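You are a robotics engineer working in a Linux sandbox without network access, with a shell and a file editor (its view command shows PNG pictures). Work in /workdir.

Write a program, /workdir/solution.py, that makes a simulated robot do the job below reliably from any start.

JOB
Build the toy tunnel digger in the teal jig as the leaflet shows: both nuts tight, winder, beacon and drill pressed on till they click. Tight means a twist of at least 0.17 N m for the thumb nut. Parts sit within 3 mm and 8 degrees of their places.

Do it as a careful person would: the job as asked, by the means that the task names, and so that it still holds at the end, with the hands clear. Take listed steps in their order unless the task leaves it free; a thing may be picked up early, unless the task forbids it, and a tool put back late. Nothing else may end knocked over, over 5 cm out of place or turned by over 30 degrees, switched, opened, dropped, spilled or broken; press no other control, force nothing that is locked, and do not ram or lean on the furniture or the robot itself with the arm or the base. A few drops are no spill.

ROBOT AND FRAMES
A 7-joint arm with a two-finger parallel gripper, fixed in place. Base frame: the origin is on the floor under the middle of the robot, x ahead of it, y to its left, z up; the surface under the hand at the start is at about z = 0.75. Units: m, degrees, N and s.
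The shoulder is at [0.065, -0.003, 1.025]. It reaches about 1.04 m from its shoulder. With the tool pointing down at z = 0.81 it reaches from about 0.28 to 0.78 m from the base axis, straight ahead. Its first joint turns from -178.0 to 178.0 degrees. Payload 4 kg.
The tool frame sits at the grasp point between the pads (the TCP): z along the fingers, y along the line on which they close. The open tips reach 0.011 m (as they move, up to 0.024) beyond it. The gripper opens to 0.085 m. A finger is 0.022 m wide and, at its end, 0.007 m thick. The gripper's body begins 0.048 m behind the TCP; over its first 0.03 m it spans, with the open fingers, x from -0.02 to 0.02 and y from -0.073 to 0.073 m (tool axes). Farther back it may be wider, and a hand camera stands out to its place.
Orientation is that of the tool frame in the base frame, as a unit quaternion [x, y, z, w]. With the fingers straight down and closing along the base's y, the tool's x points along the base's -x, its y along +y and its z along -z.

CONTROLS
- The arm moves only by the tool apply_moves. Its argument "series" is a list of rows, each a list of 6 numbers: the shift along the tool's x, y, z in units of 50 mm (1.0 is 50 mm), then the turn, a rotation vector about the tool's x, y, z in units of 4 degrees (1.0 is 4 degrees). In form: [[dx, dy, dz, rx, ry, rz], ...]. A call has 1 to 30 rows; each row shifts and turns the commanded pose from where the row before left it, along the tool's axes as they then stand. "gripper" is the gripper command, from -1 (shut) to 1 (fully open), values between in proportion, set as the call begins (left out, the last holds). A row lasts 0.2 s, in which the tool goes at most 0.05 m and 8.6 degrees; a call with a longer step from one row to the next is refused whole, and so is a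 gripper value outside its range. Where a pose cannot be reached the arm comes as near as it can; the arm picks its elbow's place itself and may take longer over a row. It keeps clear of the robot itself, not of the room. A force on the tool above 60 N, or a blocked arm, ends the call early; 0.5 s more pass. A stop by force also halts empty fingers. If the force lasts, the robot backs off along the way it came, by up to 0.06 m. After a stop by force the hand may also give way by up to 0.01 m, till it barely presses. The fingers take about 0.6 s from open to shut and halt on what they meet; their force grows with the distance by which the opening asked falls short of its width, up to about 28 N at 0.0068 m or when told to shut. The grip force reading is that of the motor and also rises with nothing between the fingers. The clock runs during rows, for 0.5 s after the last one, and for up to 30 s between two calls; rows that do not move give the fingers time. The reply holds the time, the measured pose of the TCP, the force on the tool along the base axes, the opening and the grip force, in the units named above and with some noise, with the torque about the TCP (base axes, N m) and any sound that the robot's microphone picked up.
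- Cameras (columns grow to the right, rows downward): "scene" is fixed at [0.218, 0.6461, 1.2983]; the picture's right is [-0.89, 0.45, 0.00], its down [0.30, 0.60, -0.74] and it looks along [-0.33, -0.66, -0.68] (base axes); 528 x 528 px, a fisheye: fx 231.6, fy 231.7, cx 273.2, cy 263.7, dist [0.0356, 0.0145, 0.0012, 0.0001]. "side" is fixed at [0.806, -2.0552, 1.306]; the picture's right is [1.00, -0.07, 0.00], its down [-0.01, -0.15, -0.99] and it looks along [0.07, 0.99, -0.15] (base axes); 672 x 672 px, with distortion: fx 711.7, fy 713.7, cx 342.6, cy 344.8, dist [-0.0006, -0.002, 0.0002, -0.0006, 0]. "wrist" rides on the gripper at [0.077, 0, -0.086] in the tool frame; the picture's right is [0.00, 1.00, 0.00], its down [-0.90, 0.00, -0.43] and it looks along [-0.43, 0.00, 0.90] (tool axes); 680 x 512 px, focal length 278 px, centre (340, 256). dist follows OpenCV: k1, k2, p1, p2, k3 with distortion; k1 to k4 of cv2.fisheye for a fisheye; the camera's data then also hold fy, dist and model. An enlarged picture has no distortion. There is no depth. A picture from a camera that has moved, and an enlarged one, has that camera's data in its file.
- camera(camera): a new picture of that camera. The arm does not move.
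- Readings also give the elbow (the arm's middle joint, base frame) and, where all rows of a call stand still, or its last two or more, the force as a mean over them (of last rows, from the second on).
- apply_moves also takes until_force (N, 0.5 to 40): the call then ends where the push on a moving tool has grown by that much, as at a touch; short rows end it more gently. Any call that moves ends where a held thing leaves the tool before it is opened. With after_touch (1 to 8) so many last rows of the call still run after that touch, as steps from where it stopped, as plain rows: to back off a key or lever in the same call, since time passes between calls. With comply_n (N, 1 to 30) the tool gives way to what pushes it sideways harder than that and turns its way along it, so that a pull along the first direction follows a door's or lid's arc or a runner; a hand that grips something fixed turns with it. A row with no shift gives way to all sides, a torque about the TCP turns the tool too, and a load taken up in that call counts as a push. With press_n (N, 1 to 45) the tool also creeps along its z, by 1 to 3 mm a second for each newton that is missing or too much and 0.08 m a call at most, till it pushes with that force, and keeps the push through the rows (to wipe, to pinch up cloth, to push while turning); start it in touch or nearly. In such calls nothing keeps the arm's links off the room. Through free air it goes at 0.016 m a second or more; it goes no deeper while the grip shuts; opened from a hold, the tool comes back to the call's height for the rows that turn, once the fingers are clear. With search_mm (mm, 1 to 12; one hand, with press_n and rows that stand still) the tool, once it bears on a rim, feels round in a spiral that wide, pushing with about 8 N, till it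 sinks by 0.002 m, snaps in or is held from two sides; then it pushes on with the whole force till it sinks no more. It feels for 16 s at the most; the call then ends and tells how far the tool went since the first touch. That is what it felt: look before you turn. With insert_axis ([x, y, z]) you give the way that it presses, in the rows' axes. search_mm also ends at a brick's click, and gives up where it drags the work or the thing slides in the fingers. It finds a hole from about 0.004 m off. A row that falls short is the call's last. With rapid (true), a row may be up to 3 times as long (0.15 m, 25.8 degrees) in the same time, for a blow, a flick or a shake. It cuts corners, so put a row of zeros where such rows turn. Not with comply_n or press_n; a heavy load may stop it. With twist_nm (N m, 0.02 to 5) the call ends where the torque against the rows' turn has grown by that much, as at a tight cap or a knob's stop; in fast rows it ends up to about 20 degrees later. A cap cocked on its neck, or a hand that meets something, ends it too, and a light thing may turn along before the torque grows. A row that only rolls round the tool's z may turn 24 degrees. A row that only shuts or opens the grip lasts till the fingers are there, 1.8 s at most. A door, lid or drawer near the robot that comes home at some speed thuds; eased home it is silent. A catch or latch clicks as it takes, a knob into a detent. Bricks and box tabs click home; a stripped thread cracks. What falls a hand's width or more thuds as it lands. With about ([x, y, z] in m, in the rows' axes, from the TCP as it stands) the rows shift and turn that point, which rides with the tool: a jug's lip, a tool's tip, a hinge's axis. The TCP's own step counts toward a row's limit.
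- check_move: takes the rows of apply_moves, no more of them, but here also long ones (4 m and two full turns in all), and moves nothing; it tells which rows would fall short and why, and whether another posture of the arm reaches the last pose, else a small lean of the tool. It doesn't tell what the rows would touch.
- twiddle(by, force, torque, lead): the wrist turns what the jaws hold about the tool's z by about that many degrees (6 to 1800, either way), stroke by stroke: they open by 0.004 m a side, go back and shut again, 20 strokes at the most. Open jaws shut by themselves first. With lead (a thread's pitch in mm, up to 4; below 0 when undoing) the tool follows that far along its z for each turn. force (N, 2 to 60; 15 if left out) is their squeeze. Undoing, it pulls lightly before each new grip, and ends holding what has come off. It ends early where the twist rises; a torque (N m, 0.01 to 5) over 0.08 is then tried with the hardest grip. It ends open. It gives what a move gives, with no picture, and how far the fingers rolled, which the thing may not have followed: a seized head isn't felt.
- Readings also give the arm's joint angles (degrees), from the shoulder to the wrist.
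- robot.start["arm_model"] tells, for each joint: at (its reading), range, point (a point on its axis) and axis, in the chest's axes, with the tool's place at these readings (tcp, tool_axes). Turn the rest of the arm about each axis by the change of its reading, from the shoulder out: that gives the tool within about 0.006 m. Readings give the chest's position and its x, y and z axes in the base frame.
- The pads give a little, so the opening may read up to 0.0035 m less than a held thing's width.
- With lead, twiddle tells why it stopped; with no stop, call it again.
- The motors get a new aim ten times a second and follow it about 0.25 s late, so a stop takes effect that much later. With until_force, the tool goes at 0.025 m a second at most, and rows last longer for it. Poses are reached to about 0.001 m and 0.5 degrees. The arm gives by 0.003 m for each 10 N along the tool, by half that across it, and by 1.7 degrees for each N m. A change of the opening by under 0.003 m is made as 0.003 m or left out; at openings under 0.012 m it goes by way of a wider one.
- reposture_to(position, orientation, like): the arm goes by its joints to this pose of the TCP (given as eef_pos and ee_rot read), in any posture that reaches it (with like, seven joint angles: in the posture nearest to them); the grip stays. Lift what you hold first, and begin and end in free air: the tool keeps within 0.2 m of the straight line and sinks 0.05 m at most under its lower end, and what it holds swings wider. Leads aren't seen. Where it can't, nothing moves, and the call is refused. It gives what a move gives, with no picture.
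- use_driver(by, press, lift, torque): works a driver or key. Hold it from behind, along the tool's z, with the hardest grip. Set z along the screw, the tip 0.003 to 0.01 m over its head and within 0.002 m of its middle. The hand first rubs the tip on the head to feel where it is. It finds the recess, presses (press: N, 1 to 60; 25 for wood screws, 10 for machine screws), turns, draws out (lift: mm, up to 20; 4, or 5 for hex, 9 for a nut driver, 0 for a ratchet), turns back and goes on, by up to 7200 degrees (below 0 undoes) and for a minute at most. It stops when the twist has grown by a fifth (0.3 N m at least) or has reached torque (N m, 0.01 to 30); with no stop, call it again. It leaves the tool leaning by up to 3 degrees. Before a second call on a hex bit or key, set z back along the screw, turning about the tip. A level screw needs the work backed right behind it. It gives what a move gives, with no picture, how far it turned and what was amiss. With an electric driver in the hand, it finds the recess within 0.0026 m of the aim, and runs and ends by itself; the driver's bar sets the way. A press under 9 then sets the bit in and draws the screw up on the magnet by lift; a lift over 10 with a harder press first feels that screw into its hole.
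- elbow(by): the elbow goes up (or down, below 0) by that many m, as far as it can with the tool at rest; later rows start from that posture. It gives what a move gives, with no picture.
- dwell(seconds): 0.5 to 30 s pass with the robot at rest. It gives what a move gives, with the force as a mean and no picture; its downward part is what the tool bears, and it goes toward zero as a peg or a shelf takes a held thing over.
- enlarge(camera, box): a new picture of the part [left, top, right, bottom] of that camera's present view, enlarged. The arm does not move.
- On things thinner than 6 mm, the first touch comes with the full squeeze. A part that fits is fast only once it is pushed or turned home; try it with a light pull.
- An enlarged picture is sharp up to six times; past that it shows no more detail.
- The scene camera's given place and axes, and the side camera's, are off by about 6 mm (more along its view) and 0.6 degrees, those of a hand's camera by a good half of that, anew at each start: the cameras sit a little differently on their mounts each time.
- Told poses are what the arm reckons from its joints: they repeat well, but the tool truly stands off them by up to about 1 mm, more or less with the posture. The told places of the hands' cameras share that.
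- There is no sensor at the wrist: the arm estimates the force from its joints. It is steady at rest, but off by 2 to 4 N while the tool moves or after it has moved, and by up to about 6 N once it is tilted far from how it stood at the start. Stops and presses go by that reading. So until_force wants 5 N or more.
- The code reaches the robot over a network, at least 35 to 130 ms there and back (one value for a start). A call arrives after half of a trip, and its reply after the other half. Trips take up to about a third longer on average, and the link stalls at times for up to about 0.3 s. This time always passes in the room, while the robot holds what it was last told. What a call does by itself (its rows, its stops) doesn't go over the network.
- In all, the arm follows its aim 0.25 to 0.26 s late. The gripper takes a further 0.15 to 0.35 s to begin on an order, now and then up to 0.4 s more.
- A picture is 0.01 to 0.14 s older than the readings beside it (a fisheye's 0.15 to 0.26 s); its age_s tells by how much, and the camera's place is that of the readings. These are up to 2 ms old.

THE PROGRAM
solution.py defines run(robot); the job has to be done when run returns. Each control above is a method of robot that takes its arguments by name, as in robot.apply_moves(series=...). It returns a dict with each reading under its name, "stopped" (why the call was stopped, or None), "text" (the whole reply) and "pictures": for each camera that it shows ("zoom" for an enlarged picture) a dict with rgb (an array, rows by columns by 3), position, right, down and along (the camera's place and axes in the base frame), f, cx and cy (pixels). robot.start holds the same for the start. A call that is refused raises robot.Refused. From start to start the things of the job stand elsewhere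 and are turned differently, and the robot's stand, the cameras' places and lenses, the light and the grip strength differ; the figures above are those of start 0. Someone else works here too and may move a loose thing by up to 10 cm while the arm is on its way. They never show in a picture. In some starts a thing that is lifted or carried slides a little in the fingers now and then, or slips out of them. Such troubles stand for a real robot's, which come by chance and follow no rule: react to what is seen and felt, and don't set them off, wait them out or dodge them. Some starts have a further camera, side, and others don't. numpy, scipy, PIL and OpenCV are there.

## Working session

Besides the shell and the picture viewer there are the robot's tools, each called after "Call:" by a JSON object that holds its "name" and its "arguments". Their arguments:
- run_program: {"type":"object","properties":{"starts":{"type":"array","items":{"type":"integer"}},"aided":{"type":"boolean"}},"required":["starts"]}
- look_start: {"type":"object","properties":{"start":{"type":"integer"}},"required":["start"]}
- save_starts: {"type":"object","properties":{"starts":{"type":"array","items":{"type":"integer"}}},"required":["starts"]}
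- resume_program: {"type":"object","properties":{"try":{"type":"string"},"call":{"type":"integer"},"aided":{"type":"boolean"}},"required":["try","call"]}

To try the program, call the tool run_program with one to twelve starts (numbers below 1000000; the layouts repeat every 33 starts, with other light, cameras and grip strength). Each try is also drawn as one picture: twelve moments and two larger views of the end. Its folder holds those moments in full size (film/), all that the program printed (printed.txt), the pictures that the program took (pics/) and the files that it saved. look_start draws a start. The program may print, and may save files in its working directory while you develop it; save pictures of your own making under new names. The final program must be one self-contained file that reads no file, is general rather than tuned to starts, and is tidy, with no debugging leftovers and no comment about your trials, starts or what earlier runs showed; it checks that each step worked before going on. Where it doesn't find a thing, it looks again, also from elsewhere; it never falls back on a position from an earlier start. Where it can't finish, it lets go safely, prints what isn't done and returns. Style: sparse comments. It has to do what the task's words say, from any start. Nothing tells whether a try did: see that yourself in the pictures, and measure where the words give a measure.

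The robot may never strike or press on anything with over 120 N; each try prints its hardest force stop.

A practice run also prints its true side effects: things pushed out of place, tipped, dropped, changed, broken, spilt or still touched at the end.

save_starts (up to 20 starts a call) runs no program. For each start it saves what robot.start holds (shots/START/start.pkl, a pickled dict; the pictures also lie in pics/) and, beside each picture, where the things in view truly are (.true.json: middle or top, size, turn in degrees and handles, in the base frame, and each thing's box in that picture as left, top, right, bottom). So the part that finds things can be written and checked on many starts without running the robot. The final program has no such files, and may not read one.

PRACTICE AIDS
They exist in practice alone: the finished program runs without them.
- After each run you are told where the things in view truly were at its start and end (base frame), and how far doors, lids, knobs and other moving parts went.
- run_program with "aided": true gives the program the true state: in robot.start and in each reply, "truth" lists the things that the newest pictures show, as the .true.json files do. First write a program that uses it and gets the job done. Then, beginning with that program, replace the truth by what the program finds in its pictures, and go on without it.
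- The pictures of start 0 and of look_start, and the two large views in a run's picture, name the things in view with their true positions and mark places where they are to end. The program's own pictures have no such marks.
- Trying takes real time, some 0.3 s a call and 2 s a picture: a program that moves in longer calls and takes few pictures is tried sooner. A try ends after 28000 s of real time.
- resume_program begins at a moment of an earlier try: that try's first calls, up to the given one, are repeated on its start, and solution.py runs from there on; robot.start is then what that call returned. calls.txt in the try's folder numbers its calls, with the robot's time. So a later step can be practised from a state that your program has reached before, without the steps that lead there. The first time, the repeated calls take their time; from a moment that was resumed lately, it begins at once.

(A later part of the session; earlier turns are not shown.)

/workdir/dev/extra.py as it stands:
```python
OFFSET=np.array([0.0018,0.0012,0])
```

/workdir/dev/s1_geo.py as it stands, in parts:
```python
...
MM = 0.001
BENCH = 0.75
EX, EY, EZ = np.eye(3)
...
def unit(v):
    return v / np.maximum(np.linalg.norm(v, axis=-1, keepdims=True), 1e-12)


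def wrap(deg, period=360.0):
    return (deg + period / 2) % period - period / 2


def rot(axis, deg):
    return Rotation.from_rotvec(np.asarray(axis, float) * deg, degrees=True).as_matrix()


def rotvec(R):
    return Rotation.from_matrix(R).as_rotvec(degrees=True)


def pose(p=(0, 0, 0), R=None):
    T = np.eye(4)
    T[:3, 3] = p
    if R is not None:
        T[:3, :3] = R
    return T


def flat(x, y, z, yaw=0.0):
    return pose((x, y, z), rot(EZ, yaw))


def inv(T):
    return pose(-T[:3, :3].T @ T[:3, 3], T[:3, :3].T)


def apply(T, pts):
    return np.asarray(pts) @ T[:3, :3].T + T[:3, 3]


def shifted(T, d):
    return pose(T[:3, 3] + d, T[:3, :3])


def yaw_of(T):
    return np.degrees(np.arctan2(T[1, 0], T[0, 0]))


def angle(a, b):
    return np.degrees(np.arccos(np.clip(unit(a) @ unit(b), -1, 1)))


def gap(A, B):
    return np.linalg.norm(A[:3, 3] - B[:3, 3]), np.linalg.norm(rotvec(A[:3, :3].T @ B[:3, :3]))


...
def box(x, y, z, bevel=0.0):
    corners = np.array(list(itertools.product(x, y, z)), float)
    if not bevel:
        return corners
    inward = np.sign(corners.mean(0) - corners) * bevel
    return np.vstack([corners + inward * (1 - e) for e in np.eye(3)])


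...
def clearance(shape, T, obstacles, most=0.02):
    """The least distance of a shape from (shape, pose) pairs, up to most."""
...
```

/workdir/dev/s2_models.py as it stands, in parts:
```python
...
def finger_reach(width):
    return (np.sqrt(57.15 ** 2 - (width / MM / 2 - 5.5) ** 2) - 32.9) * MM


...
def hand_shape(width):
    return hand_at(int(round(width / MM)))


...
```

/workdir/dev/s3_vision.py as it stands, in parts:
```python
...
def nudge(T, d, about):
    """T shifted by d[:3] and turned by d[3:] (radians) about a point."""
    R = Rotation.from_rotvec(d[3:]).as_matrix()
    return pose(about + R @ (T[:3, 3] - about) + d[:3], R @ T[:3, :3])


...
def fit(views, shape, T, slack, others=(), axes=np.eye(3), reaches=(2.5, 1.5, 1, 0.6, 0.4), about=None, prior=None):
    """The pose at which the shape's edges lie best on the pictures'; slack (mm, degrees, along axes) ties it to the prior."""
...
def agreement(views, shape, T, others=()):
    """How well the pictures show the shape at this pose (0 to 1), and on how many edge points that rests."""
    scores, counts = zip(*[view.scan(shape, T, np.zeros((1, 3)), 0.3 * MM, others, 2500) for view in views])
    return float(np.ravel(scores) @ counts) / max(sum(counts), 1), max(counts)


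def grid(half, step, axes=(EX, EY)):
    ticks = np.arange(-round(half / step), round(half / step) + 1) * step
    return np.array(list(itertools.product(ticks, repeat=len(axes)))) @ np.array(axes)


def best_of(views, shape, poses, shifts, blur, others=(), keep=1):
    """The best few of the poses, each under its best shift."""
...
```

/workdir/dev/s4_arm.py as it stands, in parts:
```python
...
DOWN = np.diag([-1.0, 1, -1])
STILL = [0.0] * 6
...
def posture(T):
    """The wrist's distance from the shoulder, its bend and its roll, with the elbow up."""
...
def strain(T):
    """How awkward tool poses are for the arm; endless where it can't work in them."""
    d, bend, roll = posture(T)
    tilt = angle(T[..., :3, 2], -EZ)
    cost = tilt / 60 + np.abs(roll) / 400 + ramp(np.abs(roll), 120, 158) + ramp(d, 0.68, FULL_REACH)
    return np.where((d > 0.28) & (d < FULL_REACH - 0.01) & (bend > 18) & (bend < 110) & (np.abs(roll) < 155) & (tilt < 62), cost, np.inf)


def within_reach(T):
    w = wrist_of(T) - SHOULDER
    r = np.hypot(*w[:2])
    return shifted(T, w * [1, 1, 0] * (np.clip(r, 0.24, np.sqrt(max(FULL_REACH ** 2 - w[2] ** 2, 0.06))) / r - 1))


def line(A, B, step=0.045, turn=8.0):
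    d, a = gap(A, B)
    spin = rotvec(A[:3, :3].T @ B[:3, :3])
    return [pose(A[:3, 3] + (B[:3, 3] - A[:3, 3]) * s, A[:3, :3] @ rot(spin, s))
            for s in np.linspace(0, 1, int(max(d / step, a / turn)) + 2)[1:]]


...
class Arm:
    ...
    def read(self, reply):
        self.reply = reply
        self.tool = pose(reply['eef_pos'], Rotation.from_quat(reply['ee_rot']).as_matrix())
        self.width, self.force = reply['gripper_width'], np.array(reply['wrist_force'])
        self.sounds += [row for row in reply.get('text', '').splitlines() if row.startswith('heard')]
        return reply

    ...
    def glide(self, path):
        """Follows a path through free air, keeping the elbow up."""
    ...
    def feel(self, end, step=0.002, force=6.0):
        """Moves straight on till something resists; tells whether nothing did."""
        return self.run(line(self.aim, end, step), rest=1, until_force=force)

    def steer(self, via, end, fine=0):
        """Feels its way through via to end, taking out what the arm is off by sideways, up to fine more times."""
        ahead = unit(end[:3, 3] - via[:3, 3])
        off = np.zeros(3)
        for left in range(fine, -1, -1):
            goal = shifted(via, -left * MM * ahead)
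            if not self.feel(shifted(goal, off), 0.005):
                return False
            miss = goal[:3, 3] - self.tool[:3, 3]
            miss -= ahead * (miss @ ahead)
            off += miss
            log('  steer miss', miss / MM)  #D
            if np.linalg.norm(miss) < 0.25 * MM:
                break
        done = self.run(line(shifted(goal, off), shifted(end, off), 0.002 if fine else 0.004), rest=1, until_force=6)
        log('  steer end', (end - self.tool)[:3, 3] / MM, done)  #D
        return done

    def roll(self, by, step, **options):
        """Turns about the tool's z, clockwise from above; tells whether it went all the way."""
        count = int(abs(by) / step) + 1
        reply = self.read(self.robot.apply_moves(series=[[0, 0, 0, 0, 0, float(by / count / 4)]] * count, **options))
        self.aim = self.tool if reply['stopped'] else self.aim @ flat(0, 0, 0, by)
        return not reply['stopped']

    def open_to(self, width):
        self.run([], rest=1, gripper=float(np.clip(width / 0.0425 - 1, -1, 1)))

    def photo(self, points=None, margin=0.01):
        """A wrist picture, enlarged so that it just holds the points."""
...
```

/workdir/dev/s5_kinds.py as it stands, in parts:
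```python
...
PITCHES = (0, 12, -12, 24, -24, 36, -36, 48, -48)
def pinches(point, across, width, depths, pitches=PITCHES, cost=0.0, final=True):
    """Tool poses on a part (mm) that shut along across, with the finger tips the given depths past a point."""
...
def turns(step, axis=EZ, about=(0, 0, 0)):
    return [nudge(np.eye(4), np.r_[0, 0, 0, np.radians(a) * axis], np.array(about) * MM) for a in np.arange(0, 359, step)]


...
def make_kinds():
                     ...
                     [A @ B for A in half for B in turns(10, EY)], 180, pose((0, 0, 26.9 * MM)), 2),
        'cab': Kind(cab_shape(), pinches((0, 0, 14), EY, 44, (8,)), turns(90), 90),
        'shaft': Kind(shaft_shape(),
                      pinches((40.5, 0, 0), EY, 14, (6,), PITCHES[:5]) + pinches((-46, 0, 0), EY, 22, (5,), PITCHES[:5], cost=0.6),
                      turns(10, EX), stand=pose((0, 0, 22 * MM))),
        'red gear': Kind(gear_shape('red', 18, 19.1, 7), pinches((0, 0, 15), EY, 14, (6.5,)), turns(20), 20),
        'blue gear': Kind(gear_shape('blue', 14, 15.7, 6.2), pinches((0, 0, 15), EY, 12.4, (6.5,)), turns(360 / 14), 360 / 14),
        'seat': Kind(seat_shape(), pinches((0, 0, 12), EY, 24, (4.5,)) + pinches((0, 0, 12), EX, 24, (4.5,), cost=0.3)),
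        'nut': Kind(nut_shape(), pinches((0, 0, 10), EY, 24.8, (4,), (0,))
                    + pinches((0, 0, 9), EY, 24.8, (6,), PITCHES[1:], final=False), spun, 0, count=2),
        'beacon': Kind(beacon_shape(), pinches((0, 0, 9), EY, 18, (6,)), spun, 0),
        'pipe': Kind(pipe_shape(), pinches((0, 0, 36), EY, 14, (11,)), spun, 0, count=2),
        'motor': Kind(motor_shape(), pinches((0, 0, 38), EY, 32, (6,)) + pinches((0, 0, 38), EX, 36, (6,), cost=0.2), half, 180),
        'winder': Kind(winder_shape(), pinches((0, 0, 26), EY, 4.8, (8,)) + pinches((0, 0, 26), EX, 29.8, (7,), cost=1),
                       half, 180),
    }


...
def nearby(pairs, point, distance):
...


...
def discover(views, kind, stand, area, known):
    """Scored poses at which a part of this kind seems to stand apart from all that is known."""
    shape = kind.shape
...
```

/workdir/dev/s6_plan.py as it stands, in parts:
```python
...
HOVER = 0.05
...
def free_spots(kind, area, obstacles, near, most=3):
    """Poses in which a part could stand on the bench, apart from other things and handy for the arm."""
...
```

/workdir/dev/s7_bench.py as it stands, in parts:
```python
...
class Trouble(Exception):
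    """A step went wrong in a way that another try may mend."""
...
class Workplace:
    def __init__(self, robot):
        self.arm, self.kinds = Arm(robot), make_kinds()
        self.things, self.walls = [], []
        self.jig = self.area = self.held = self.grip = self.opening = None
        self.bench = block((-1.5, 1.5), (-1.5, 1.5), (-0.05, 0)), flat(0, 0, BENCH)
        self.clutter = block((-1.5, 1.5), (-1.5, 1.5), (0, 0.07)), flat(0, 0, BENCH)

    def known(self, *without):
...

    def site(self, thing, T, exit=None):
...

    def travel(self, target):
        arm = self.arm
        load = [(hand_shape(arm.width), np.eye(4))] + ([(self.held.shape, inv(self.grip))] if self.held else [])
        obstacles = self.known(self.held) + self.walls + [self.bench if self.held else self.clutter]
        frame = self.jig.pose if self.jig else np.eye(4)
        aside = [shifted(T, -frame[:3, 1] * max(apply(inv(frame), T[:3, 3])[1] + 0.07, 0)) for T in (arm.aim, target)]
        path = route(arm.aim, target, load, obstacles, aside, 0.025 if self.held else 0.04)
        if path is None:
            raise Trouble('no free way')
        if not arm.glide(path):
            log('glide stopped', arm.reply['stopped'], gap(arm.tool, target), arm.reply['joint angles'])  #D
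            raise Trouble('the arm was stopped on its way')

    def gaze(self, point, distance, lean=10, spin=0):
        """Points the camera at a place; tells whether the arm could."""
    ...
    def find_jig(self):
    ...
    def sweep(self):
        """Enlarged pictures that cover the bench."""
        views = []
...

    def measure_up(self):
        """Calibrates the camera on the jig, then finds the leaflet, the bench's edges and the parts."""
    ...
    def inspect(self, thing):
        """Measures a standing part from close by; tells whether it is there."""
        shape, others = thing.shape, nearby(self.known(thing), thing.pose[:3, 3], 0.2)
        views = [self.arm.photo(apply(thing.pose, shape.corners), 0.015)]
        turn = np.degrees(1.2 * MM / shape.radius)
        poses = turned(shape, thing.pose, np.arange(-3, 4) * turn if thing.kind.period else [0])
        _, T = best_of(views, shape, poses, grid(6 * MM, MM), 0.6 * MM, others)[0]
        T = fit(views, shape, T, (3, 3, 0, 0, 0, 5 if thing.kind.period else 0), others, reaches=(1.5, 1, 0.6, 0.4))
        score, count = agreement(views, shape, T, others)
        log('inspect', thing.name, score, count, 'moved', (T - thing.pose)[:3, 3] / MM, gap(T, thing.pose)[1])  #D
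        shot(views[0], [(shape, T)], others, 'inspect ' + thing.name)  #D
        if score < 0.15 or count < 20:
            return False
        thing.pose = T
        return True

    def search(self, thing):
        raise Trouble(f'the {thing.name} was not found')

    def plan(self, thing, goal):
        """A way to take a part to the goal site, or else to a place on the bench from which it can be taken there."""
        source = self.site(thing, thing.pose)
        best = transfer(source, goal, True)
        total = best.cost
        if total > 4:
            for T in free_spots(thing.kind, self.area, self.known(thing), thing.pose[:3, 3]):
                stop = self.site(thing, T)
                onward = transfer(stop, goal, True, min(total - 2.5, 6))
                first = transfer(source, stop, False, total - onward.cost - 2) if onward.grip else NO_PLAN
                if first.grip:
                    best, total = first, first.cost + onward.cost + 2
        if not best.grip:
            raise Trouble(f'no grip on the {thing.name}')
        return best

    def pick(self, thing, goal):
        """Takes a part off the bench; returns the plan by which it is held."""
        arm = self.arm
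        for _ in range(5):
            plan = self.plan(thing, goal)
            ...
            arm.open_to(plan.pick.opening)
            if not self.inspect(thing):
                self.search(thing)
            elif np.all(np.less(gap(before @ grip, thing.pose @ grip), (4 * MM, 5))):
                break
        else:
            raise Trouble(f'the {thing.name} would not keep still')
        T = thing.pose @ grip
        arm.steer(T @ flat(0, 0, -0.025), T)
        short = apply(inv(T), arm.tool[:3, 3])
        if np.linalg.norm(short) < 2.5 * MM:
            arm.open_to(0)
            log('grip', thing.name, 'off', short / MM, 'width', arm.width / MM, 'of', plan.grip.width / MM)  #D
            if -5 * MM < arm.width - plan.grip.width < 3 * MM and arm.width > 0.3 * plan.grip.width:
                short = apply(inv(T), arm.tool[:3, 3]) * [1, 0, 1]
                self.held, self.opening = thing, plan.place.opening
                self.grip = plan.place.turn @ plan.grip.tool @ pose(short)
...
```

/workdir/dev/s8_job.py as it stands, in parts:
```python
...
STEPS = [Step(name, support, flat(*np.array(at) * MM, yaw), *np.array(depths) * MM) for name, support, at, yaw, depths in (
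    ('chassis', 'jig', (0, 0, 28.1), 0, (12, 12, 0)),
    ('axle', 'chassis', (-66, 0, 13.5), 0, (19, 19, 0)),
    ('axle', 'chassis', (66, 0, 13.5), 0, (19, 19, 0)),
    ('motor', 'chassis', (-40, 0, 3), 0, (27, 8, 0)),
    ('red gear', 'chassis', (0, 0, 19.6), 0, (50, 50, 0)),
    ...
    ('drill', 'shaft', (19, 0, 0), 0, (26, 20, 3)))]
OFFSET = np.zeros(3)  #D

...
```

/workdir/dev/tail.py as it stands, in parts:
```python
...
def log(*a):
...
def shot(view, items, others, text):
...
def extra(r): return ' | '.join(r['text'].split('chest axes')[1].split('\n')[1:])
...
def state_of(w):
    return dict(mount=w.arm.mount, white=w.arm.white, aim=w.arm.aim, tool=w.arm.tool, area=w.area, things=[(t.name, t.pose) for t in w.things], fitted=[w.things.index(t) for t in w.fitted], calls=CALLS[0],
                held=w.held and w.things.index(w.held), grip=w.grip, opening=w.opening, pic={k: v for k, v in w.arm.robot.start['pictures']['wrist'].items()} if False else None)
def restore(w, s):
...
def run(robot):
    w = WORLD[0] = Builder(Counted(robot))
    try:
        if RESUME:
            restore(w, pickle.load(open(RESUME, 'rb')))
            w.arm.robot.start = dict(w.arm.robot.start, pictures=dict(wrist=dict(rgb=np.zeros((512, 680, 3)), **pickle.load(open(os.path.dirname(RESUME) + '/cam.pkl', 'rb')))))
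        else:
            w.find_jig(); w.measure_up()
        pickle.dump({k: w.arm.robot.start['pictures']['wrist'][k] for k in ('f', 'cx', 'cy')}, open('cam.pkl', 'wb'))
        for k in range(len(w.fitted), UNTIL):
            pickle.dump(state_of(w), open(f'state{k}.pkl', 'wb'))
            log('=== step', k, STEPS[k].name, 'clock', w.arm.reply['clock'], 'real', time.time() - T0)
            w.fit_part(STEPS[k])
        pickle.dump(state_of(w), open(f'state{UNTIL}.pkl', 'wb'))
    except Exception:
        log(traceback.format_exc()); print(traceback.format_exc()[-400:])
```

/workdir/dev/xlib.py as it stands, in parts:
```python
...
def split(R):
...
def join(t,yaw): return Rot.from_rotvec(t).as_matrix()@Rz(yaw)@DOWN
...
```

```bash
cd /workdir/dev; rm -f extra.py; python - <<'EOF'
s=open('s4_arm.py').read()
a=s.index('    def steer'); b=s.index('    def roll')
s=s[:a]+'''    def steer(self, via, end, step=0.002):
        """Feels its way through via to end, taking out what the arm is off by sideways."""
        ahead, off = unit(end[:3, 3] - via[:3, 3]), np.zeros(3)
        for goal, gain in ((shifted(via, -2.5 * MM * ahead), 0.7), (via, 0.5)):
            if not self.feel(shifted(goal, off), 0.005):
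                return False
            miss = goal[:3, 3] - self.tool[:3, 3]
            off += (gain if np.linalg.norm(miss) < 1.5 * MM else 1) * (miss - ahead * (miss @ ahead))
        return self.run(line(shifted(via, off), shifted(end, off), step), rest=1, until_force=6)

    def grope(self, way):
        """Feels round for a hole; if it finds none, it backs off."""
        reply = self.read(self.robot.apply_moves(series=[STILL] * 2, press_n=7, search_mm=3.5,
                                                 insert_axis=[float(c) for c in way @ self.tool[:3, :3]]))
        log('  grope', extra(reply)[:70])  #D
        self.aim = self.tool
        if 'measured' not in str(reply['stopped']):
            self.run([shifted(self.aim, -0.01 * way)], rest=2)
            self.aim = self.tool

'''+s[b:]
open('s4_arm.py','w').write(s)

s=open('s7_bench.py').read()
s=s.replace("""        if not arm.glide(path):
            log('glide stopped', arm.reply['stopped'], gap(arm.tool, target), arm.reply['joint angles'])  #D
            raise Trouble('the arm was stopped on its way')
""","""        if not arm.glide(path):
            log('glide stopped', arm.reply['stopped'], gap(arm.tool, target), arm.reply['joint angles'], arm.sounds)  #D
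            raise Trouble('the arm was stopped on its way')
""")
s=s.replace("        if score < 0.15 or count < 20:","        if score < 0.3 or count < 20:")
a=s.index('    def search'); b=s.index('    def plan')
s=s[:a]+'''    def search(self, thing):
        """Looks for a part round its last place, again from another side, and then all over the bench."""
        kind, centre = thing.kind, np.r_[thing.pose[:2, 3], BENCH]
        self.things.remove(thing)
        try:
            for spin in (0, 70, None):
                if spin is None:
                    views = self.sweep()
                elif self.gaze(centre, 0.36, 0, spin):
                    views = [self.arm.photo(apply(flat(*centre, yaw_of(self.arm.tool)), box((-0.11, 0.11), (-0.14, 0.14), (0, 0))))]
                else:
                    continue
                found = discover(views, kind, kind.stand, self.area, self.known())
                log('search', thing.name, spin, [(round(f[0], 2), (f[1][:3, 3] - centre) / MM) for f in found[:3]])  #D
                shot(views[0], [(kind.shape, f[1]) for f in found[:1]], [], 'search ' + thing.name)  #D
                for score, thing.pose in found[:2]:
                    if score > 0.08 and self.gaze(apply(thing.pose, kind.shape.middle), 0.2, 0) and self.inspect(thing):
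                        return
        finally:
            self.things.append(thing)
        raise Trouble(f'the {thing.name} was not found')

'''+s[b:]
a=s.index('        arm.steer(T @ flat(0, 0, -0.025), T)')
s=s[:a]+'''        arm.steer(T @ flat(0, 0, -0.02), T, 0.004)
        if gap(T, arm.tool)[0] < 3 * MM and self.seize(thing, plan.grip.width):
            offset = apply(inv(T), arm.tool[:3, 3]) * [1, 0, 1]
            self.grip, self.opening = plan.place.turn @ plan.grip.tool @ pose(offset), plan.place.opening
            arm.run(line(arm.aim, within_reach(shifted(arm.aim, 0.02 * EZ)), 0.007))
            return plan
        log('not gripped', gap(T, arm.tool), arm.width)  #D
        arm.open_to(plan.pick.opening)
        arm.run(line(arm.aim, T @ flat(0, 0, -HOVER), 0.02))
        raise Trouble(f'the {thing.name} was not gripped')

    def seize(self, thing, width):
        self.arm.open_to(0)
        if max(width - 4 * MM, 0.6 * width) < self.arm.width < width + 3 * MM:
            self.held, self.held_width = thing, self.arm.width
        return self.held is not None

    def holding(self):
        return self.held is not None and self.arm.width > 0.5 * self.held_width

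    def check_hold(self, view):
        """Measures how the held part sits in the fingers, allowing for a slide where it isn't as it was."""
        arm, shape, tool = self.arm, self.held.shape, self.arm.tool
        if not self.holding():
            raise Trouble(f'the {self.held.name} slipped out')
        expected = tool @ inv(self.grip)
        others = nearby(self.known(self.held), tool[:3, 3], 0.15)
        frame = dict(others=others, axes=tool[:3, :3], about=tool[:3, 3])
        T = fit([view], shape, expected, (0.7, 0.5, 0.05, 1, 1, 1), **frame)
        score = agreement([view], shape, T, others)[0]
        pivots = [nudge(expected, np.r_[0, 0, 0, np.radians(a) * tool[:3, 1]], tool[:3, 3]) for a in np.arange(-24, 25, 2.0)]
        slides = [shifted(P, z * tool[:3, 2]) for P in pivots for z in (0, 0.005)]
        _, slid = best_of([view], shape, slides, grid(0.01, 0.001, (tool[:3, 0], 0.2 * tool[:3, 1])), 0.6 * MM, others)[0]
        slid = fit([view], shape, slid, (3, 0.5, 3, 1.5, 4, 1.5), **frame)
        slid_score = agreement([view], shape, slid, others)[0]
        d, e = [inv(tool) @ X @ self.grip for X in (T, slid)]  #D
        log('hold', score, d[:3, 3] / MM, rotvec(d[:3, :3]), 'slid', slid_score, e[:3, 3] / MM, rotvec(e[:3, :3]), 'w', arm.width / MM)  #D
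        if slid_score > 1.15 * score + 0.02 or abs(apply(inv(tool), (T @ self.grip)[:3, 3])[0]) > 1.8 * MM:
            log('SLID')  #D
            T, score = slid, slid_score
        if score < 0.2:
            raise Trouble(f'the {self.held.name} lies askew in the fingers')
        self.grip, self.held.pose = inv(T) @ tool, T

    def let_go(self, exit):
        arm = self.arm
        self.held.pose, self.held = arm.tool @ inv(self.grip), None
        arm.run([arm.tool], rest=1)
        arm.open_to(self.opening)
        arm.run(line(arm.aim, within_reach(shifted(arm.aim, exit)), 0.012), rest=1)

    def set_down(self, T):
        arm, thing = self.arm, self.held
        self.travel(within_reach(shifted(T @ self.grip, 0.025 * EZ)))
        view = arm.photo(apply(arm.tool @ inv(self.grip), thing.shape.corners), 0.015)
        self.check_hold(view)
        arm.feel(shifted(T @ self.grip, 0.008 * EZ), 0.005) and arm.feel(shifted(T @ self.grip, -2 * MM * EZ))
        self.let_go(0.04 * EZ)
        thing.pose = T

    def recover(self):
        """Empties the hand: a held part goes back onto the bench, a lost one is looked for."""
        thing, arm = self.held, self.arm
        if self.holding():
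            spots = free_spots(thing.kind, self.area, self.known(thing), arm.tool[:3, 3])
            sites = [(float(strain(T @ S @ self.grip)) + 2 * gap(T, arm.tool)[0], k, T @ S) for k, T in enumerate(spots) for S in thing.kind.alike]
            obstacles = self.known(thing) + self.walls + [self.bench]
            for cost, _, T in sorted(sites, key=lambda s: s[0]):
                if np.isfinite(cost) and clearance(hand_shape(self.opening), T @ self.grip, obstacles) > MM:
                    return self.set_down(T)
        elif thing:
            log('DROPPED', thing.name, apply(inv(self.jig.pose), arm.tool[:3, 3]), arm.sounds)  #D
            self.held, thing.pose = None, flat(*(arm.tool @ inv(self.grip))[:2, 3], BENCH)
            self.search(thing)
'''
s=s.replace("self.jig = self.area = self.held = self.grip = self.opening = None","self.jig = self.area = self.held = self.held_width = self.grip = self.opening = None")
open('s7_bench.py','w').write(s)

s=open('s8_job.py').read()
a=s.index('OFFSET =')
s=s[:a]+'''PRESSED = ('winder', 'beacon', 'drill')


class Builder(Workplace):
    def __init__(self, robot):
        super().__init__(robot)
        self.fitted = []

    def named(self, name):
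        return next(t for t in [self.jig, *self.fitted] if t.name == name)

    def home(self, step):
        return self.named(step.support).pose @ step.place

    def way_out(self, step):
        return self.home(step)[:3, 0] if step.name == 'drill' else EZ

    def short(self, step):
        """How far the held part still is from home, along its way in."""
        return (self.arm.tool @ inv(self.grip) - self.home(step))[:3, 3] @ self.way_out(step)

    def fetch(self, step):
        loose = [t for t in self.things if t.name == step.name and t not in self.fitted]
        thing = min(loose, key=lambda t: gap(t.pose, self.home(step))[0])
        goal = self.site(thing, self.home(step), (step.entry + 0.015) * self.way_out(step))
        for _ in range(4):
            plan = self.pick(thing, goal)
            if plan.target is goal:
                return
            self.set_down(plan.target.pose)
        raise Trouble(f'no good grip on the {thing.name}')

    def take_aim(self, step):
        """Over the part's place, measures the part in the fingers and what it goes onto."""
        arm, thing, support = self.arm, self.held, self.named(step.support)
        hover = shifted(self.home(step), (step.entry + 0.015) * self.way_out(step))
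        for aside in (0, 0.05):
            self.travel(within_reach(shifted(hover @ self.grip, -aside * self.jig.pose[:3, 1])))
            view = arm.photo(np.vstack([apply(T, thing.shape.corners) for T in (self.home(step), arm.tool @ inv(self.grip))]), 0.02)
            self.check_hold(view)
            middle = self.home(step)[:3, 3]
            others = nearby(self.known(support), middle, 0.2)
            T = fit([view], support.shape, support.pose, (1.2, 1.2, 0, 0, 0, 0.7), others, about=middle, reaches=(2.5, 1.5, 0.8, 0.4))
            score, count = agreement([view], support.shape, T, others)
            log('support', support.name, score, count, apply(inv(self.home(step)), (T @ step.place)[:3, 3]) / MM, yaw_of(inv(support.pose) @ T), 'tilt', angle(arm.tool[:3, 2], -EZ), 'roll', posture(arm.tool)[2], 'd', posture(arm.tool)[0])  #D
            shot(view, [(support.shape, T), (thing.shape, thing.pose)], [o for o in others if o[0] is not thing.shape], 'over ' + thing.name)  #D
            if score * count > 4:
                support.pose = T
                break
        hover = within_reach(shifted(self.home(step), (step.entry + 0.015) * self.way_out(step)) @ self.grip)
        if np.any(np.greater(gap(arm.aim, hover), (0.006, 3))):
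            self.travel(hover)

    def insert(self, step):
        """Brings the held part to rest in its place; tells whether it got there."""
        arm, home, out = self.arm, self.home(step), self.way_out(step)
        if not (np.isfinite(strain(home @ self.grip)) and clearance(hand_shape(arm.width), home @ self.grip, self.known(self.held)) > 0):
            raise Trouble(f'the {step.name} has slid too far in the fingers')
        arm.sounds = []
        arm.steer(shifted(home, (step.snug + 2 * MM) * out) @ self.grip, shifted(home, -2.5 * MM * out) @ self.grip)
        where = lambda: apply(inv(home), (arm.tool @ inv(self.grip))[:3, 3]) / MM  #D
        log('insert', where(), 'force', arm.force @ home[:3, :3], arm.sounds)  #D
        if step.stop + 2.2 * MM < self.short(step) < step.snug + 3 * MM and self.holding():
            arm.grope(-out)
            log('  groped', where(), 'force', arm.force @ home[:3, :3], arm.sounds)  #D
        if self.short(step) > step.stop + 2.2 * MM:
            return False
        if step.name in PRESSED:
            for force in (10, 16, 22, 28):
                if not self.clicked():
                    arm.feel(shifted(arm.aim, -0.022 * out), 0.0015, force)
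                    log('press', force, where(), arm.sounds)  #D
            return self.clicked()
        return True

    def clicked(self):
        return any('snap' in sound or 'click' in sound for sound in self.arm.sounds)

    def tighten(self, home, height):
        """Screws a nut down in half turns. The fingers open only across the toy, where they clear the pegs."""
        arm, stiff = self.arm, 0
        across = [pose(home[:3, 3] + (9 * MM + finger_reach(0.0248)) * EZ, home[:3, :3] @ rot(EZ, a) @ DOWN) for a in (0, 180)]
        first = max(across, key=lambda T: posture(T)[2])
        arm.open_to(0.03)
        self.travel(shifted(first, (height + 0.02) * EZ))
        for stroke in range(30):
            arm.run([shifted(first, (height + 0.004) * EZ), shifted(first, height * EZ)])
            arm.open_to(0)
            if arm.width < 0.02:
                raise Trouble('the nut is not between the fingers')
            free = arm.roll(180, 14, twist_nm=0.25)
            turned = wrap(yaw_of(first) - yaw_of(arm.aim) - 90) + 90
            height = max(height - turned / 360 * MM, 0)
            free or log('stroke', stroke, turned, 'h', height / MM, 'at', apply(inv(home), arm.tool[:3, 3]) / MM, 'w', arm.width / MM, 'F', arm.force, extra(arm.reply)[:50])  #D
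            stiff = stiff + 1 if not free and turned < 45 else 0
            arm.open_to(0.03)
            arm.run([shifted(arm.aim, (0.035 if stiff == 3 else 0.008) * EZ)], rest=2 * (stiff == 3))
            if stiff == 3:
                return
            arm.roll(-turned, 14)
        raise Trouble('the nut does not get tight')

    def verify(self, step, thing, height=0.0):
        """Looks at a part on the toy; tells whether it sits in its place."""
        home = shifted(self.home(step), height * EZ)
        view = self.arm.photo(apply(home, thing.shape.corners), 0.015)
        others = nearby(self.known(thing), home[:3, 3], 0.2)
        thing.pose = fit([view], thing.shape, home, (1.5, 1.5, 0.1, 0, 0, 2 if thing.kind.period else 0), others)
        score, count = agreement([view], thing.shape, thing.pose, others)
        free = fit([view], thing.shape, thing.pose, (2, 2, 3, 4, 4, 2 if thing.kind.period else 0), others)  #D
        log('placed', thing.name, score, count, apply(inv(home), thing.pose[:3, 3]) / MM, yaw_of(inv(home) @ thing.pose), 'free', agreement([view], thing.shape, free, others)[0], apply(inv(home), free[:3, 3]) / MM, rotvec((inv(home) @ free)[:3, :3]))  #D
        shot(view, [(thing.shape, thing.pose)], others, 'placed ' + thing.name)  #D
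        return score > 0.25 and gap(home, thing.pose)[0] < 2.8 * MM

    def install(self, step):
        arm, thing, out = self.arm, self.held, self.way_out(step)
        for _ in range(4):
            self.take_aim(step)
            if self.insert(step):
                break
            arm.feel(shifted(arm.aim, (step.entry + 0.012 - self.short(step)) * out), 0.005, 20)
        else:
            raise Trouble(f'the {step.name} does not go in')
        height = self.short(step)
        self.let_go(0.04 * EZ)
        self.fitted.append(thing)
        if step.name == 'nut':
            self.verify(step, thing, step.stop)
            self.tighten(shifted(thing.pose, -step.stop * EZ), step.stop)
        if not self.verify(step, thing):
            log('NOT SEATED')  #D

    def fit_part(self, step):
        count = len(self.fitted)
        for _ in range(6):
            try:
                self.recover()
                self.fetch(step)
                self.install(step)
                return
            except Trouble as trouble:
                log('TROUBLE', trouble)  #D
                reason = trouble
                if len(self.fitted) > count:
                    break
        raise reason


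def run(robot):
    builder = Builder(robot)
    builder.find_jig()
    builder.measure_up()
    for step in STEPS:
        builder.fit_part(step)
'''
open('s8_job.py','w').write(s)
s=open('s5_kinds.py').read()
s=s.replace("""pinches((0, 0, 10), EY, 24.8, (4,), (0,))
                    + pinches((0, 0, 9), EY, 24.8, (6,), PITCHES[1:], final=False), spun, 0, count=2),""","pinches((0, 0, 10), EY, 24.8, (5,)), spun, 0, count=2),")
open('s5_kinds.py','w').write(s)
s=open('tail.py').read()
s=s.replace("held=w.held and w.things.index(w.held),","held=w.held and w.things.index(w.held), held_width=w.held_width,")
s=s.replace("print(traceback.format_exc()[-400:])","print(traceback.format_exc()[-120:])")
open('tail.py','w').write(s)
EOF
./mk.sh 17; cat > lg.py <<'EOF'
import sys,glob,re
# lg.py run: short digest of each start's log
for d in sorted(glob.glob(f'/workdir/runs/{sys.argv[1]}*')):
    L=open(d+'/log.txt').read().split('\n'); step=''; out=[]
    for l in L:
        if '===' in l: step=l.split('step ')[1].split(' clock')[0]; last=l
        elif re.search('TROUBLE|SLID|DROPPED|NOT SEATED|Error|search |glide|not gripped|grope ',l) or (' plan ' in l and 'False' in l): out.append(f'   [{step}] '+l[:int(sys.argv[2]) if len(sys.argv)>2 else 130])
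    print(d.split('/')[-1],last if step else ''); print('\n'.join(out[:int(sys.argv[3]) if len(sys.argv)>3 else 14]))
EOF
```

```text
(no output)
```

Call:
{"name": "run_program", "arguments": {"starts": [0,1,2,3]}}

```text
start 0: the program ran to its end; ended at 27 s after 24 calls; force stops 0; side effects: none; picture: runs/018_start0/film.png
truly, at the start (base frame, m): black chassis middle [0.268, 0.834, 0.784], turned -171.0 degrees; wheel axle middle [0.111, 0.724, 0.777], turned -54.0 degrees; wheel axle middle [0.158, 0.637, 0.777], turned -54.0 degrees; white motor middle [0.058, 0.65, 0.782], turned -49.0 degrees; red gear middle [0.231, 0.577, 0.761], turned 28.0 degrees; blue gear middle [0.271, 0.659, 0.761], turned 176.0 degrees; green shaft middle [0.217, 0.48, 0.772], turned 37.0 degrees; yellow shell middle [0.745, 0.424, 0.77], turned -151.0 degrees; exhaust pipe middle [0.39, 0.394, 0.773], turned 77.0 degrees; exhaust pipe middle [0.683, 0.204, 0.773], turned -155.0 degrees; red seat middle [0.538, 0.198, 0.765], turned -5.0 degrees; orange cab middle [0.594, 0.266, 0.774], turned 95.0 degrees; thumb nut middle [0.315, 0.374, 0.757], turned -78.0 degrees; thumb nut middle [0.336, 0.431, 0.757], turned 73.0 degrees; blue beacon middle [0.602, 0.17, 0.76], turned 70.0 degrees; silver winder middle [0.565, 0.473, 0.766], turned 68.0 degrees
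truly, at the end (base frame, m): black chassis middle [0.268, 0.834, 0.784], turned -171.0 degrees; wheel axle middle [0.111, 0.724, 0.777], turned -54.0 degrees; wheel axle middle [0.158, 0.637, 0.777], turned -54.0 degrees; white motor middle [0.058, 0.65, 0.782], turned -49.0 degrees; red gear middle [0.231, 0.577, 0.761], turned 28.0 degrees; blue gear middle [0.271, 0.659, 0.761], turned 176.0 degrees; green shaft middle [0.217, 0.48, 0.772], turned 37.0 degrees; yellow shell middle [0.745, 0.424, 0.77], turned -151.0 degrees; exhaust pipe middle [0.39, 0.394, 0.773], turned 77.0 degrees; exhaust pipe middle [0.683, 0.204, 0.773], turned -155.0 degrees; red seat middle [0.538, 0.198, 0.765], turned -5.0 degrees; orange cab middle [0.594, 0.266, 0.774], turned 95.0 degrees; thumb nut middle [0.315, 0.374, 0.757], turned -78.0 degrees; thumb nut middle [0.336, 0.431, 0.757], turned 73.0 degrees; blue beacon middle [0.602, 0.17, 0.76], turned 70.0 degrees; silver winder middle [0.565, 0.473, 0.766], turned 68.0 degrees
on.py", line 1154, in plan
    raise Trouble(f'no grip on the {thing.name}')
<run_path>.Trouble: no grip on the chassis

start 1: the program ran to its end; ended at 25 s after 25 calls; force stops 0; side effects: none; picture: runs/018_start1/film.png
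truly, at the start (base frame, m): black chassis middle [0.228, 0.791, 0.784], turned 133.0 degrees; wheel axle middle [0.136, 0.737, 0.777], turned -45.0 degrees; wheel axle middle [0.19, 0.648, 0.777], turned -34.0 degrees; white motor middle [0.064, 0.647, 0.782], turned 136.0 degrees; red gear middle [0.365, 0.347, 0.761], turned -116.0 degrees; blue gear middle [0.109, 0.596, 0.761], turned 4.0 degrees; green shaft middle [0.201, 0.488, 0.772], turned 21.0 degrees; yellow shell middle [0.727, 0.349, 0.77], turned -36.0 degrees; exhaust pipe middle [0.305, 0.403, 0.773], turned -154.0 degrees; exhaust pipe middle [0.647, 0.264, 0.773], turned 58.0 degrees; red seat middle [0.463, 0.421, 0.765], turned 117.0 degrees; orange cab middle [0.63, 0.176, 0.774], turned 136.0 degrees; thumb nut middle [0.316, 0.462, 0.757], turned 68.0 degrees; thumb nut middle [0.398, 0.423, 0.757], turned -171.0 degrees; blue beacon middle [0.438, 0.328, 0.76], turned -2.0 degrees; silver winder middle [0.564, 0.445, 0.766], turned 58.0 degrees
truly, at the end (base frame, m): black chassis middle [0.228, 0.791, 0.784], turned 133.0 degrees; wheel axle middle [0.136, 0.737, 0.777], turned -45.0 degrees; wheel axle middle [0.19, 0.648, 0.777], turned -34.0 degrees; white motor middle [0.064, 0.647, 0.782], turned 136.0 degrees; red gear middle [0.365, 0.347, 0.761], turned -116.0 degrees; blue gear middle [0.109, 0.596, 0.761], turned 4.0 degrees; green shaft middle [0.201, 0.488, 0.772], turned 21.0 degrees; yellow shell middle [0.727, 0.349, 0.77], turned -36.0 degrees; exhaust pipe middle [0.305, 0.403, 0.773], turned -154.0 degrees; exhaust pipe middle [0.647, 0.264, 0.773], turned 58.0 degrees; red seat middle [0.463, 0.421, 0.765], turned 117.0 degrees; orange cab middle [0.63, 0.176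, 0.774], turned 136.0 degrees; thumb nut middle [0.316, 0.462, 0.757], turned 68.0 degrees; thumb nut middle [0.398, 0.423, 0.757], turned -171.0 degrees; blue beacon middle [0.438, 0.328, 0.76], turned -2.0 degrees; silver winder middle [0.564, 0.445, 0.766], turned 58.0 degrees
on.py", line 1154, in plan
    raise Trouble(f'no grip on the {thing.name}')
<run_path>.Trouble: no grip on the chassis

start 2: the program ran to its end; ended at 447 s after 239 calls; force stops 0; side effects: none; picture: runs/018_start2/film.png
truly, at the start (base frame, m): black chassis middle [0.4, 0.719, 0.784], turned -154.0 degrees; wheel axle middle [0.2, 0.59, 0.777], turned -46.0 degrees; wheel axle middle [0.293, 0.559, 0.777], turned -58.0 degrees; white motor middle [0.122, 0.508, 0.782], turned -100.0 degrees; red gear middle [0.303, 0.457, 0.761], turned 37.0 degrees; blue gear middle [0.414, 0.314, 0.761], turned -68.0 degrees; green shaft middle [0.317, 0.314, 0.772], turned 64.0 degrees; yellow shell middle [0.679, 0.267, 0.77], turned -41.0 degrees; exhaust pipe middle [0.589, 0.068, 0.773], turned -176.0 degrees; exhaust pipe middle [0.463, 0.211, 0.773], turned -103.0 degrees; red seat middle [0.715, -0.027, 0.765], turned 91.0 degrees; orange cab middle [0.543, 0.118, 0.774], turned 167.0 degrees; thumb nut middle [0.45, 0.269, 0.757], turned 161.0 degrees; thumb nut middle [0.686, 0.1, 0.757], turned 63.0 degrees; blue beacon middle [0.735, 0.041, 0.76], turned 32.0 degrees; silver winder middle [0.779, 0.076, 0.766], turned -75.0 degrees
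truly, at the end (base frame, m): black chassis middle [0.47, 0.413, 0.812], turned -45.0 degrees; wheel axle middle [0.517, 0.366, 0.792], turned 135.0 degrees; wheel axle middle [0.423, 0.459, 0.792], turned -44.0 degrees; white motor middle [0.212, 0.489, 0.766], turned -95.0 degrees; red gear middle [0.303, 0.457, 0.761], turned 37.0 degrees; blue gear middle [0.414, 0.314, 0.761], turned -68.0 degrees; green shaft middle [0.317, 0.314, 0.772], turned 64.0 degrees; yellow shell middle [0.679, 0.267, 0.77], turned -41.0 degrees; exhaust pipe middle [0.589, 0.068, 0.773], turned -176.0 degrees; exhaust pipe middle [0.463, 0.211, 0.773], turned -103.0 degrees; red seat middle [0.715, -0.027, 0.765], turned 91.0 degrees; orange cab middle [0.543, 0.118, 0.774], turned 167.0 degrees; thumb nut middle [0.45, 0.269, 0.757], turned 161.0 degrees; thumb nut middle [0.686, 0.1, 0.757], turned 63.0 degrees; blue beacon middle [0.735, 0.041, 0.76], turned 32.0 degrees; silver winder middle [0.779, 0.076, 0.766], turned -75.0 degrees
 1025, in travel
    raise Trouble('the arm was stopped on its way')
<run_path>.Trouble: the arm was stopped on its way

start 3: the program ran to its end; ended at 174 s after 101 calls; force stops 0; side effects: none; picture: runs/018_start3/film.png
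truly, at the start (base frame, m): black chassis middle [0.222, 0.78, 0.784], turned 127.0 degrees; wheel axle middle [0.077, 0.744, 0.777], turned -51.0 degrees; wheel axle middle [0.109, 0.619, 0.777], turned -50.0 degrees; white motor middle [-0.013, 0.713, 0.782], turned 151.0 degrees; red gear middle [0.031, 0.667, 0.761], turned -100.0 degrees; blue gear middle [0.209, 0.602, 0.761], turned 37.0 degrees; green shaft middle [0.203, 0.491, 0.772], turned 58.0 degrees; yellow shell middle [0.704, 0.271, 0.77], turned -54.0 degrees; exhaust pipe middle [0.486, 0.571, 0.773], turned 105.0 degrees; exhaust pipe middle [0.618, 0.391, 0.773], turned 172.0 degrees; red seat middle [0.28, 0.506, 0.765], turned 61.0 degrees; orange cab middle [0.597, 0.171, 0.774], turned -37.0 degrees; thumb nut middle [0.409, 0.431, 0.757], turned 57.0 degrees; thumb nut middle [0.336, 0.352, 0.757], turned 138.0 degrees; blue beacon middle [0.416, 0.261, 0.76], turned 124.0 degrees; silver winder middle [0.507, 0.5, 0.766], turned 86.0 degrees
truly, at the end (base frame, m): black chassis middle [0.364, 0.591, 0.812], turned -45.0 degrees; wheel axle middle [0.303, 0.657, 0.815], turned -53.0 degrees; wheel axle middle [0.304, 0.622, 0.806], turned -46.0 degrees; white motor middle [-0.013, 0.713, 0.782], turned 151.0 degrees; red gear middle [0.031, 0.667, 0.761], turned -100.0 degrees; blue gear middle [0.209, 0.602, 0.761], turned 37.0 degrees; green shaft middle [0.203, 0.491, 0.772], turned 58.0 degrees; yellow shell middle [0.704, 0.271, 0.77], turned -54.0 degrees; exhaust pipe middle [0.486, 0.571, 0.773], turned 105.0 degrees; exhaust pipe middle [0.618, 0.391, 0.773], turned 172.0 degrees; red seat middle [0.28, 0.506, 0.765], turned 61.0 degrees; orange cab middle [0.597, 0.171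, 0.774], turned -37.0 degrees; thumb nut middle [0.409, 0.431, 0.757], turned 57.0 degrees; thumb nut middle [0.336, 0.352, 0.757], turned 138.0 degrees; blue beacon middle [0.416, 0.261, 0.76], turned 124.0 degrees; silver winder middle [0.507, 0.5, 0.766], turned 86.0 degrees
ution.py", line 1154, in plan
    raise Trouble(f'no grip on the {thing.name}')
<run_path>.Trouble: no grip on the axle
```

```bash
cd /workdir/dev; python lg.py 018
```

```text
018_start0 24 === step 0 chassis clock 26.40 real 109.67
   [0 chassis] 24 TROUBLE no grip on the chassis
   [0 chassis] 24 TROUBLE no grip on the chassis
   [0 chassis] 24 TROUBLE no grip on the chassis
   [0 chassis] 24 TROUBLE no grip on the chassis
   [0 chassis] 24 TROUBLE no grip on the chassis
   [0 chassis] 24 TROUBLE no grip on the chassis
018_start1 25 === step 0 chassis clock 25.10 real 101.92
   [0 chassis] 25 TROUBLE no grip on the chassis
   [0 chassis] 25 TROUBLE no grip on the chassis
   [0 chassis] 25 TROUBLE no grip on the chassis
   [0 chassis] 25 TROUBLE no grip on the chassis
   [0 chassis] 25 TROUBLE no grip on the chassis
   [0 chassis] 25 TROUBLE no grip on the chassis
018_start2 85 === step 3 motor clock 151.40 real 215.26
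   [3 motor] 95 glide stopped stopped in row 5: the held thing left the tool; the commanded pose is now the measured one (0.23 38.58) (65.30 40
   [3 motor] 95 TROUBLE the arm was stopped on its way
   [3 motor] 95 DROPPED motor (-0.23 -0.126 0.091) ()
   [3 motor] 97 search motor 0 ((0.41 (-11.88 4.26 0.323)) (0.34 (-15.56 10.20 -0.34)) (0.31 (-23.94 8.86 -0.746)))
   [3 motor] 104 search motor 0 ((0.33 (-7.81 0.122 0.244)) (0.32 (-7.33 0.174 0.238)) (0.29 (-7.56 1.02 -0.621)))
   [3 motor] 111 search motor 0 ((0.3 (-1.35 -0.155 -0.548)) (0.3 (0.267 -0.221 -1.01)) (0.28 (-0.381 0.739 -0.535)))
   [3 motor] 118 search motor 0 ((0.31 (-1.35 -0.0691 -0.286)) (0.31 (-1.35 -0.0691 -0.286)) (0.29 (-0.92 0.779 -0.659)))
   [3 motor] 125 search motor 0 ((0.29 (-1.25 -0.0317 -0.512)) (0.29 (-0.203 -0.327 -1.11)) (0.29 (-1.71 -0.283 -0.53)))
   [3 motor] 133 search motor 0 ((0.32 (-1.46 0.0301 -0.505)) (0.31 (-1.78 -0.0929 -0.487)) (0.31 (-0.169 -0.162 -1.11)))
   [3 motor] 135 TROUBLE the motor would not keep still
   [3 motor] 140 search motor 0 ((0.31 (-1.45 -0.0717 -0.505)) (0.31 (-1.45 -0.0717 -0.505)) (0.3 (-0.541 0.753 -0.545)))
   [3 motor] 147 search motor 0 ((0.31 (0.321 -0.107 -1.08)) (0.3 (-0.339 0.92 -0.422)) (0.29 (-1.31 -0.0864 -0.303)))
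   [3 motor] 154 search motor 0 ((0.34 (-8.01 0.129 -0.388)) (0.33 (-7.92 0.105 0.0913)) (0.32 (-5.39 0.204 -1.14)))
   [3 motor] 161 search motor 0 ((0.31 (-1.33 -0.053 -0.419)) (0.3 (-0.391 0.737 -0.664)) (0.3 (0.298 -0.0562 -0.752)))
018_start3 60 === step 1 axle clock 111.20 real 178.86
   [0 chassis] 25 plan chassis 2.64 0.97 1.25 0.412 False tilt 24.00 roll 65.43
   [1 axle] 70 glide stopped stopped in row 17: the held thing left the tool; the commanded pose is now the measured one (0.000452 0.117) (62.
   [1 axle] 70 TROUBLE the arm was stopped on its way
   [1 axle] 70 DROPPED axle (-0.067 -0.036 0.119) ()
   [1 axle] 72 search axle 0 ()
   [1 axle] 74 search axle 70 ()
   [1 axle] 86 search axle None ((0.17 (-346.66 -11.39 26.69)) (0.15 (-357.74 -24.51 26.53)) (0.12 (-358.95 -27.78 26.60)))
   [1 axle] 90 TROUBLE the axle was not found
   [1 axle] 100 TROUBLE the axle slipped out
   [1 axle] 100 DROPPED axle (-0.066 -0.035 0.122) ()
   [1 axle] 101 glide stopped stopped in row 3: the held thing left the tool; the commanded pose is now the measured one (0.109 50.63) (62.00 
   [1 axle] 101 TROUBLE the arm was stopped on its way
   [1 axle] 101 TROUBLE no grip on the axle
   [1 axle] 101 TROUBLE no grip on the axle
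```

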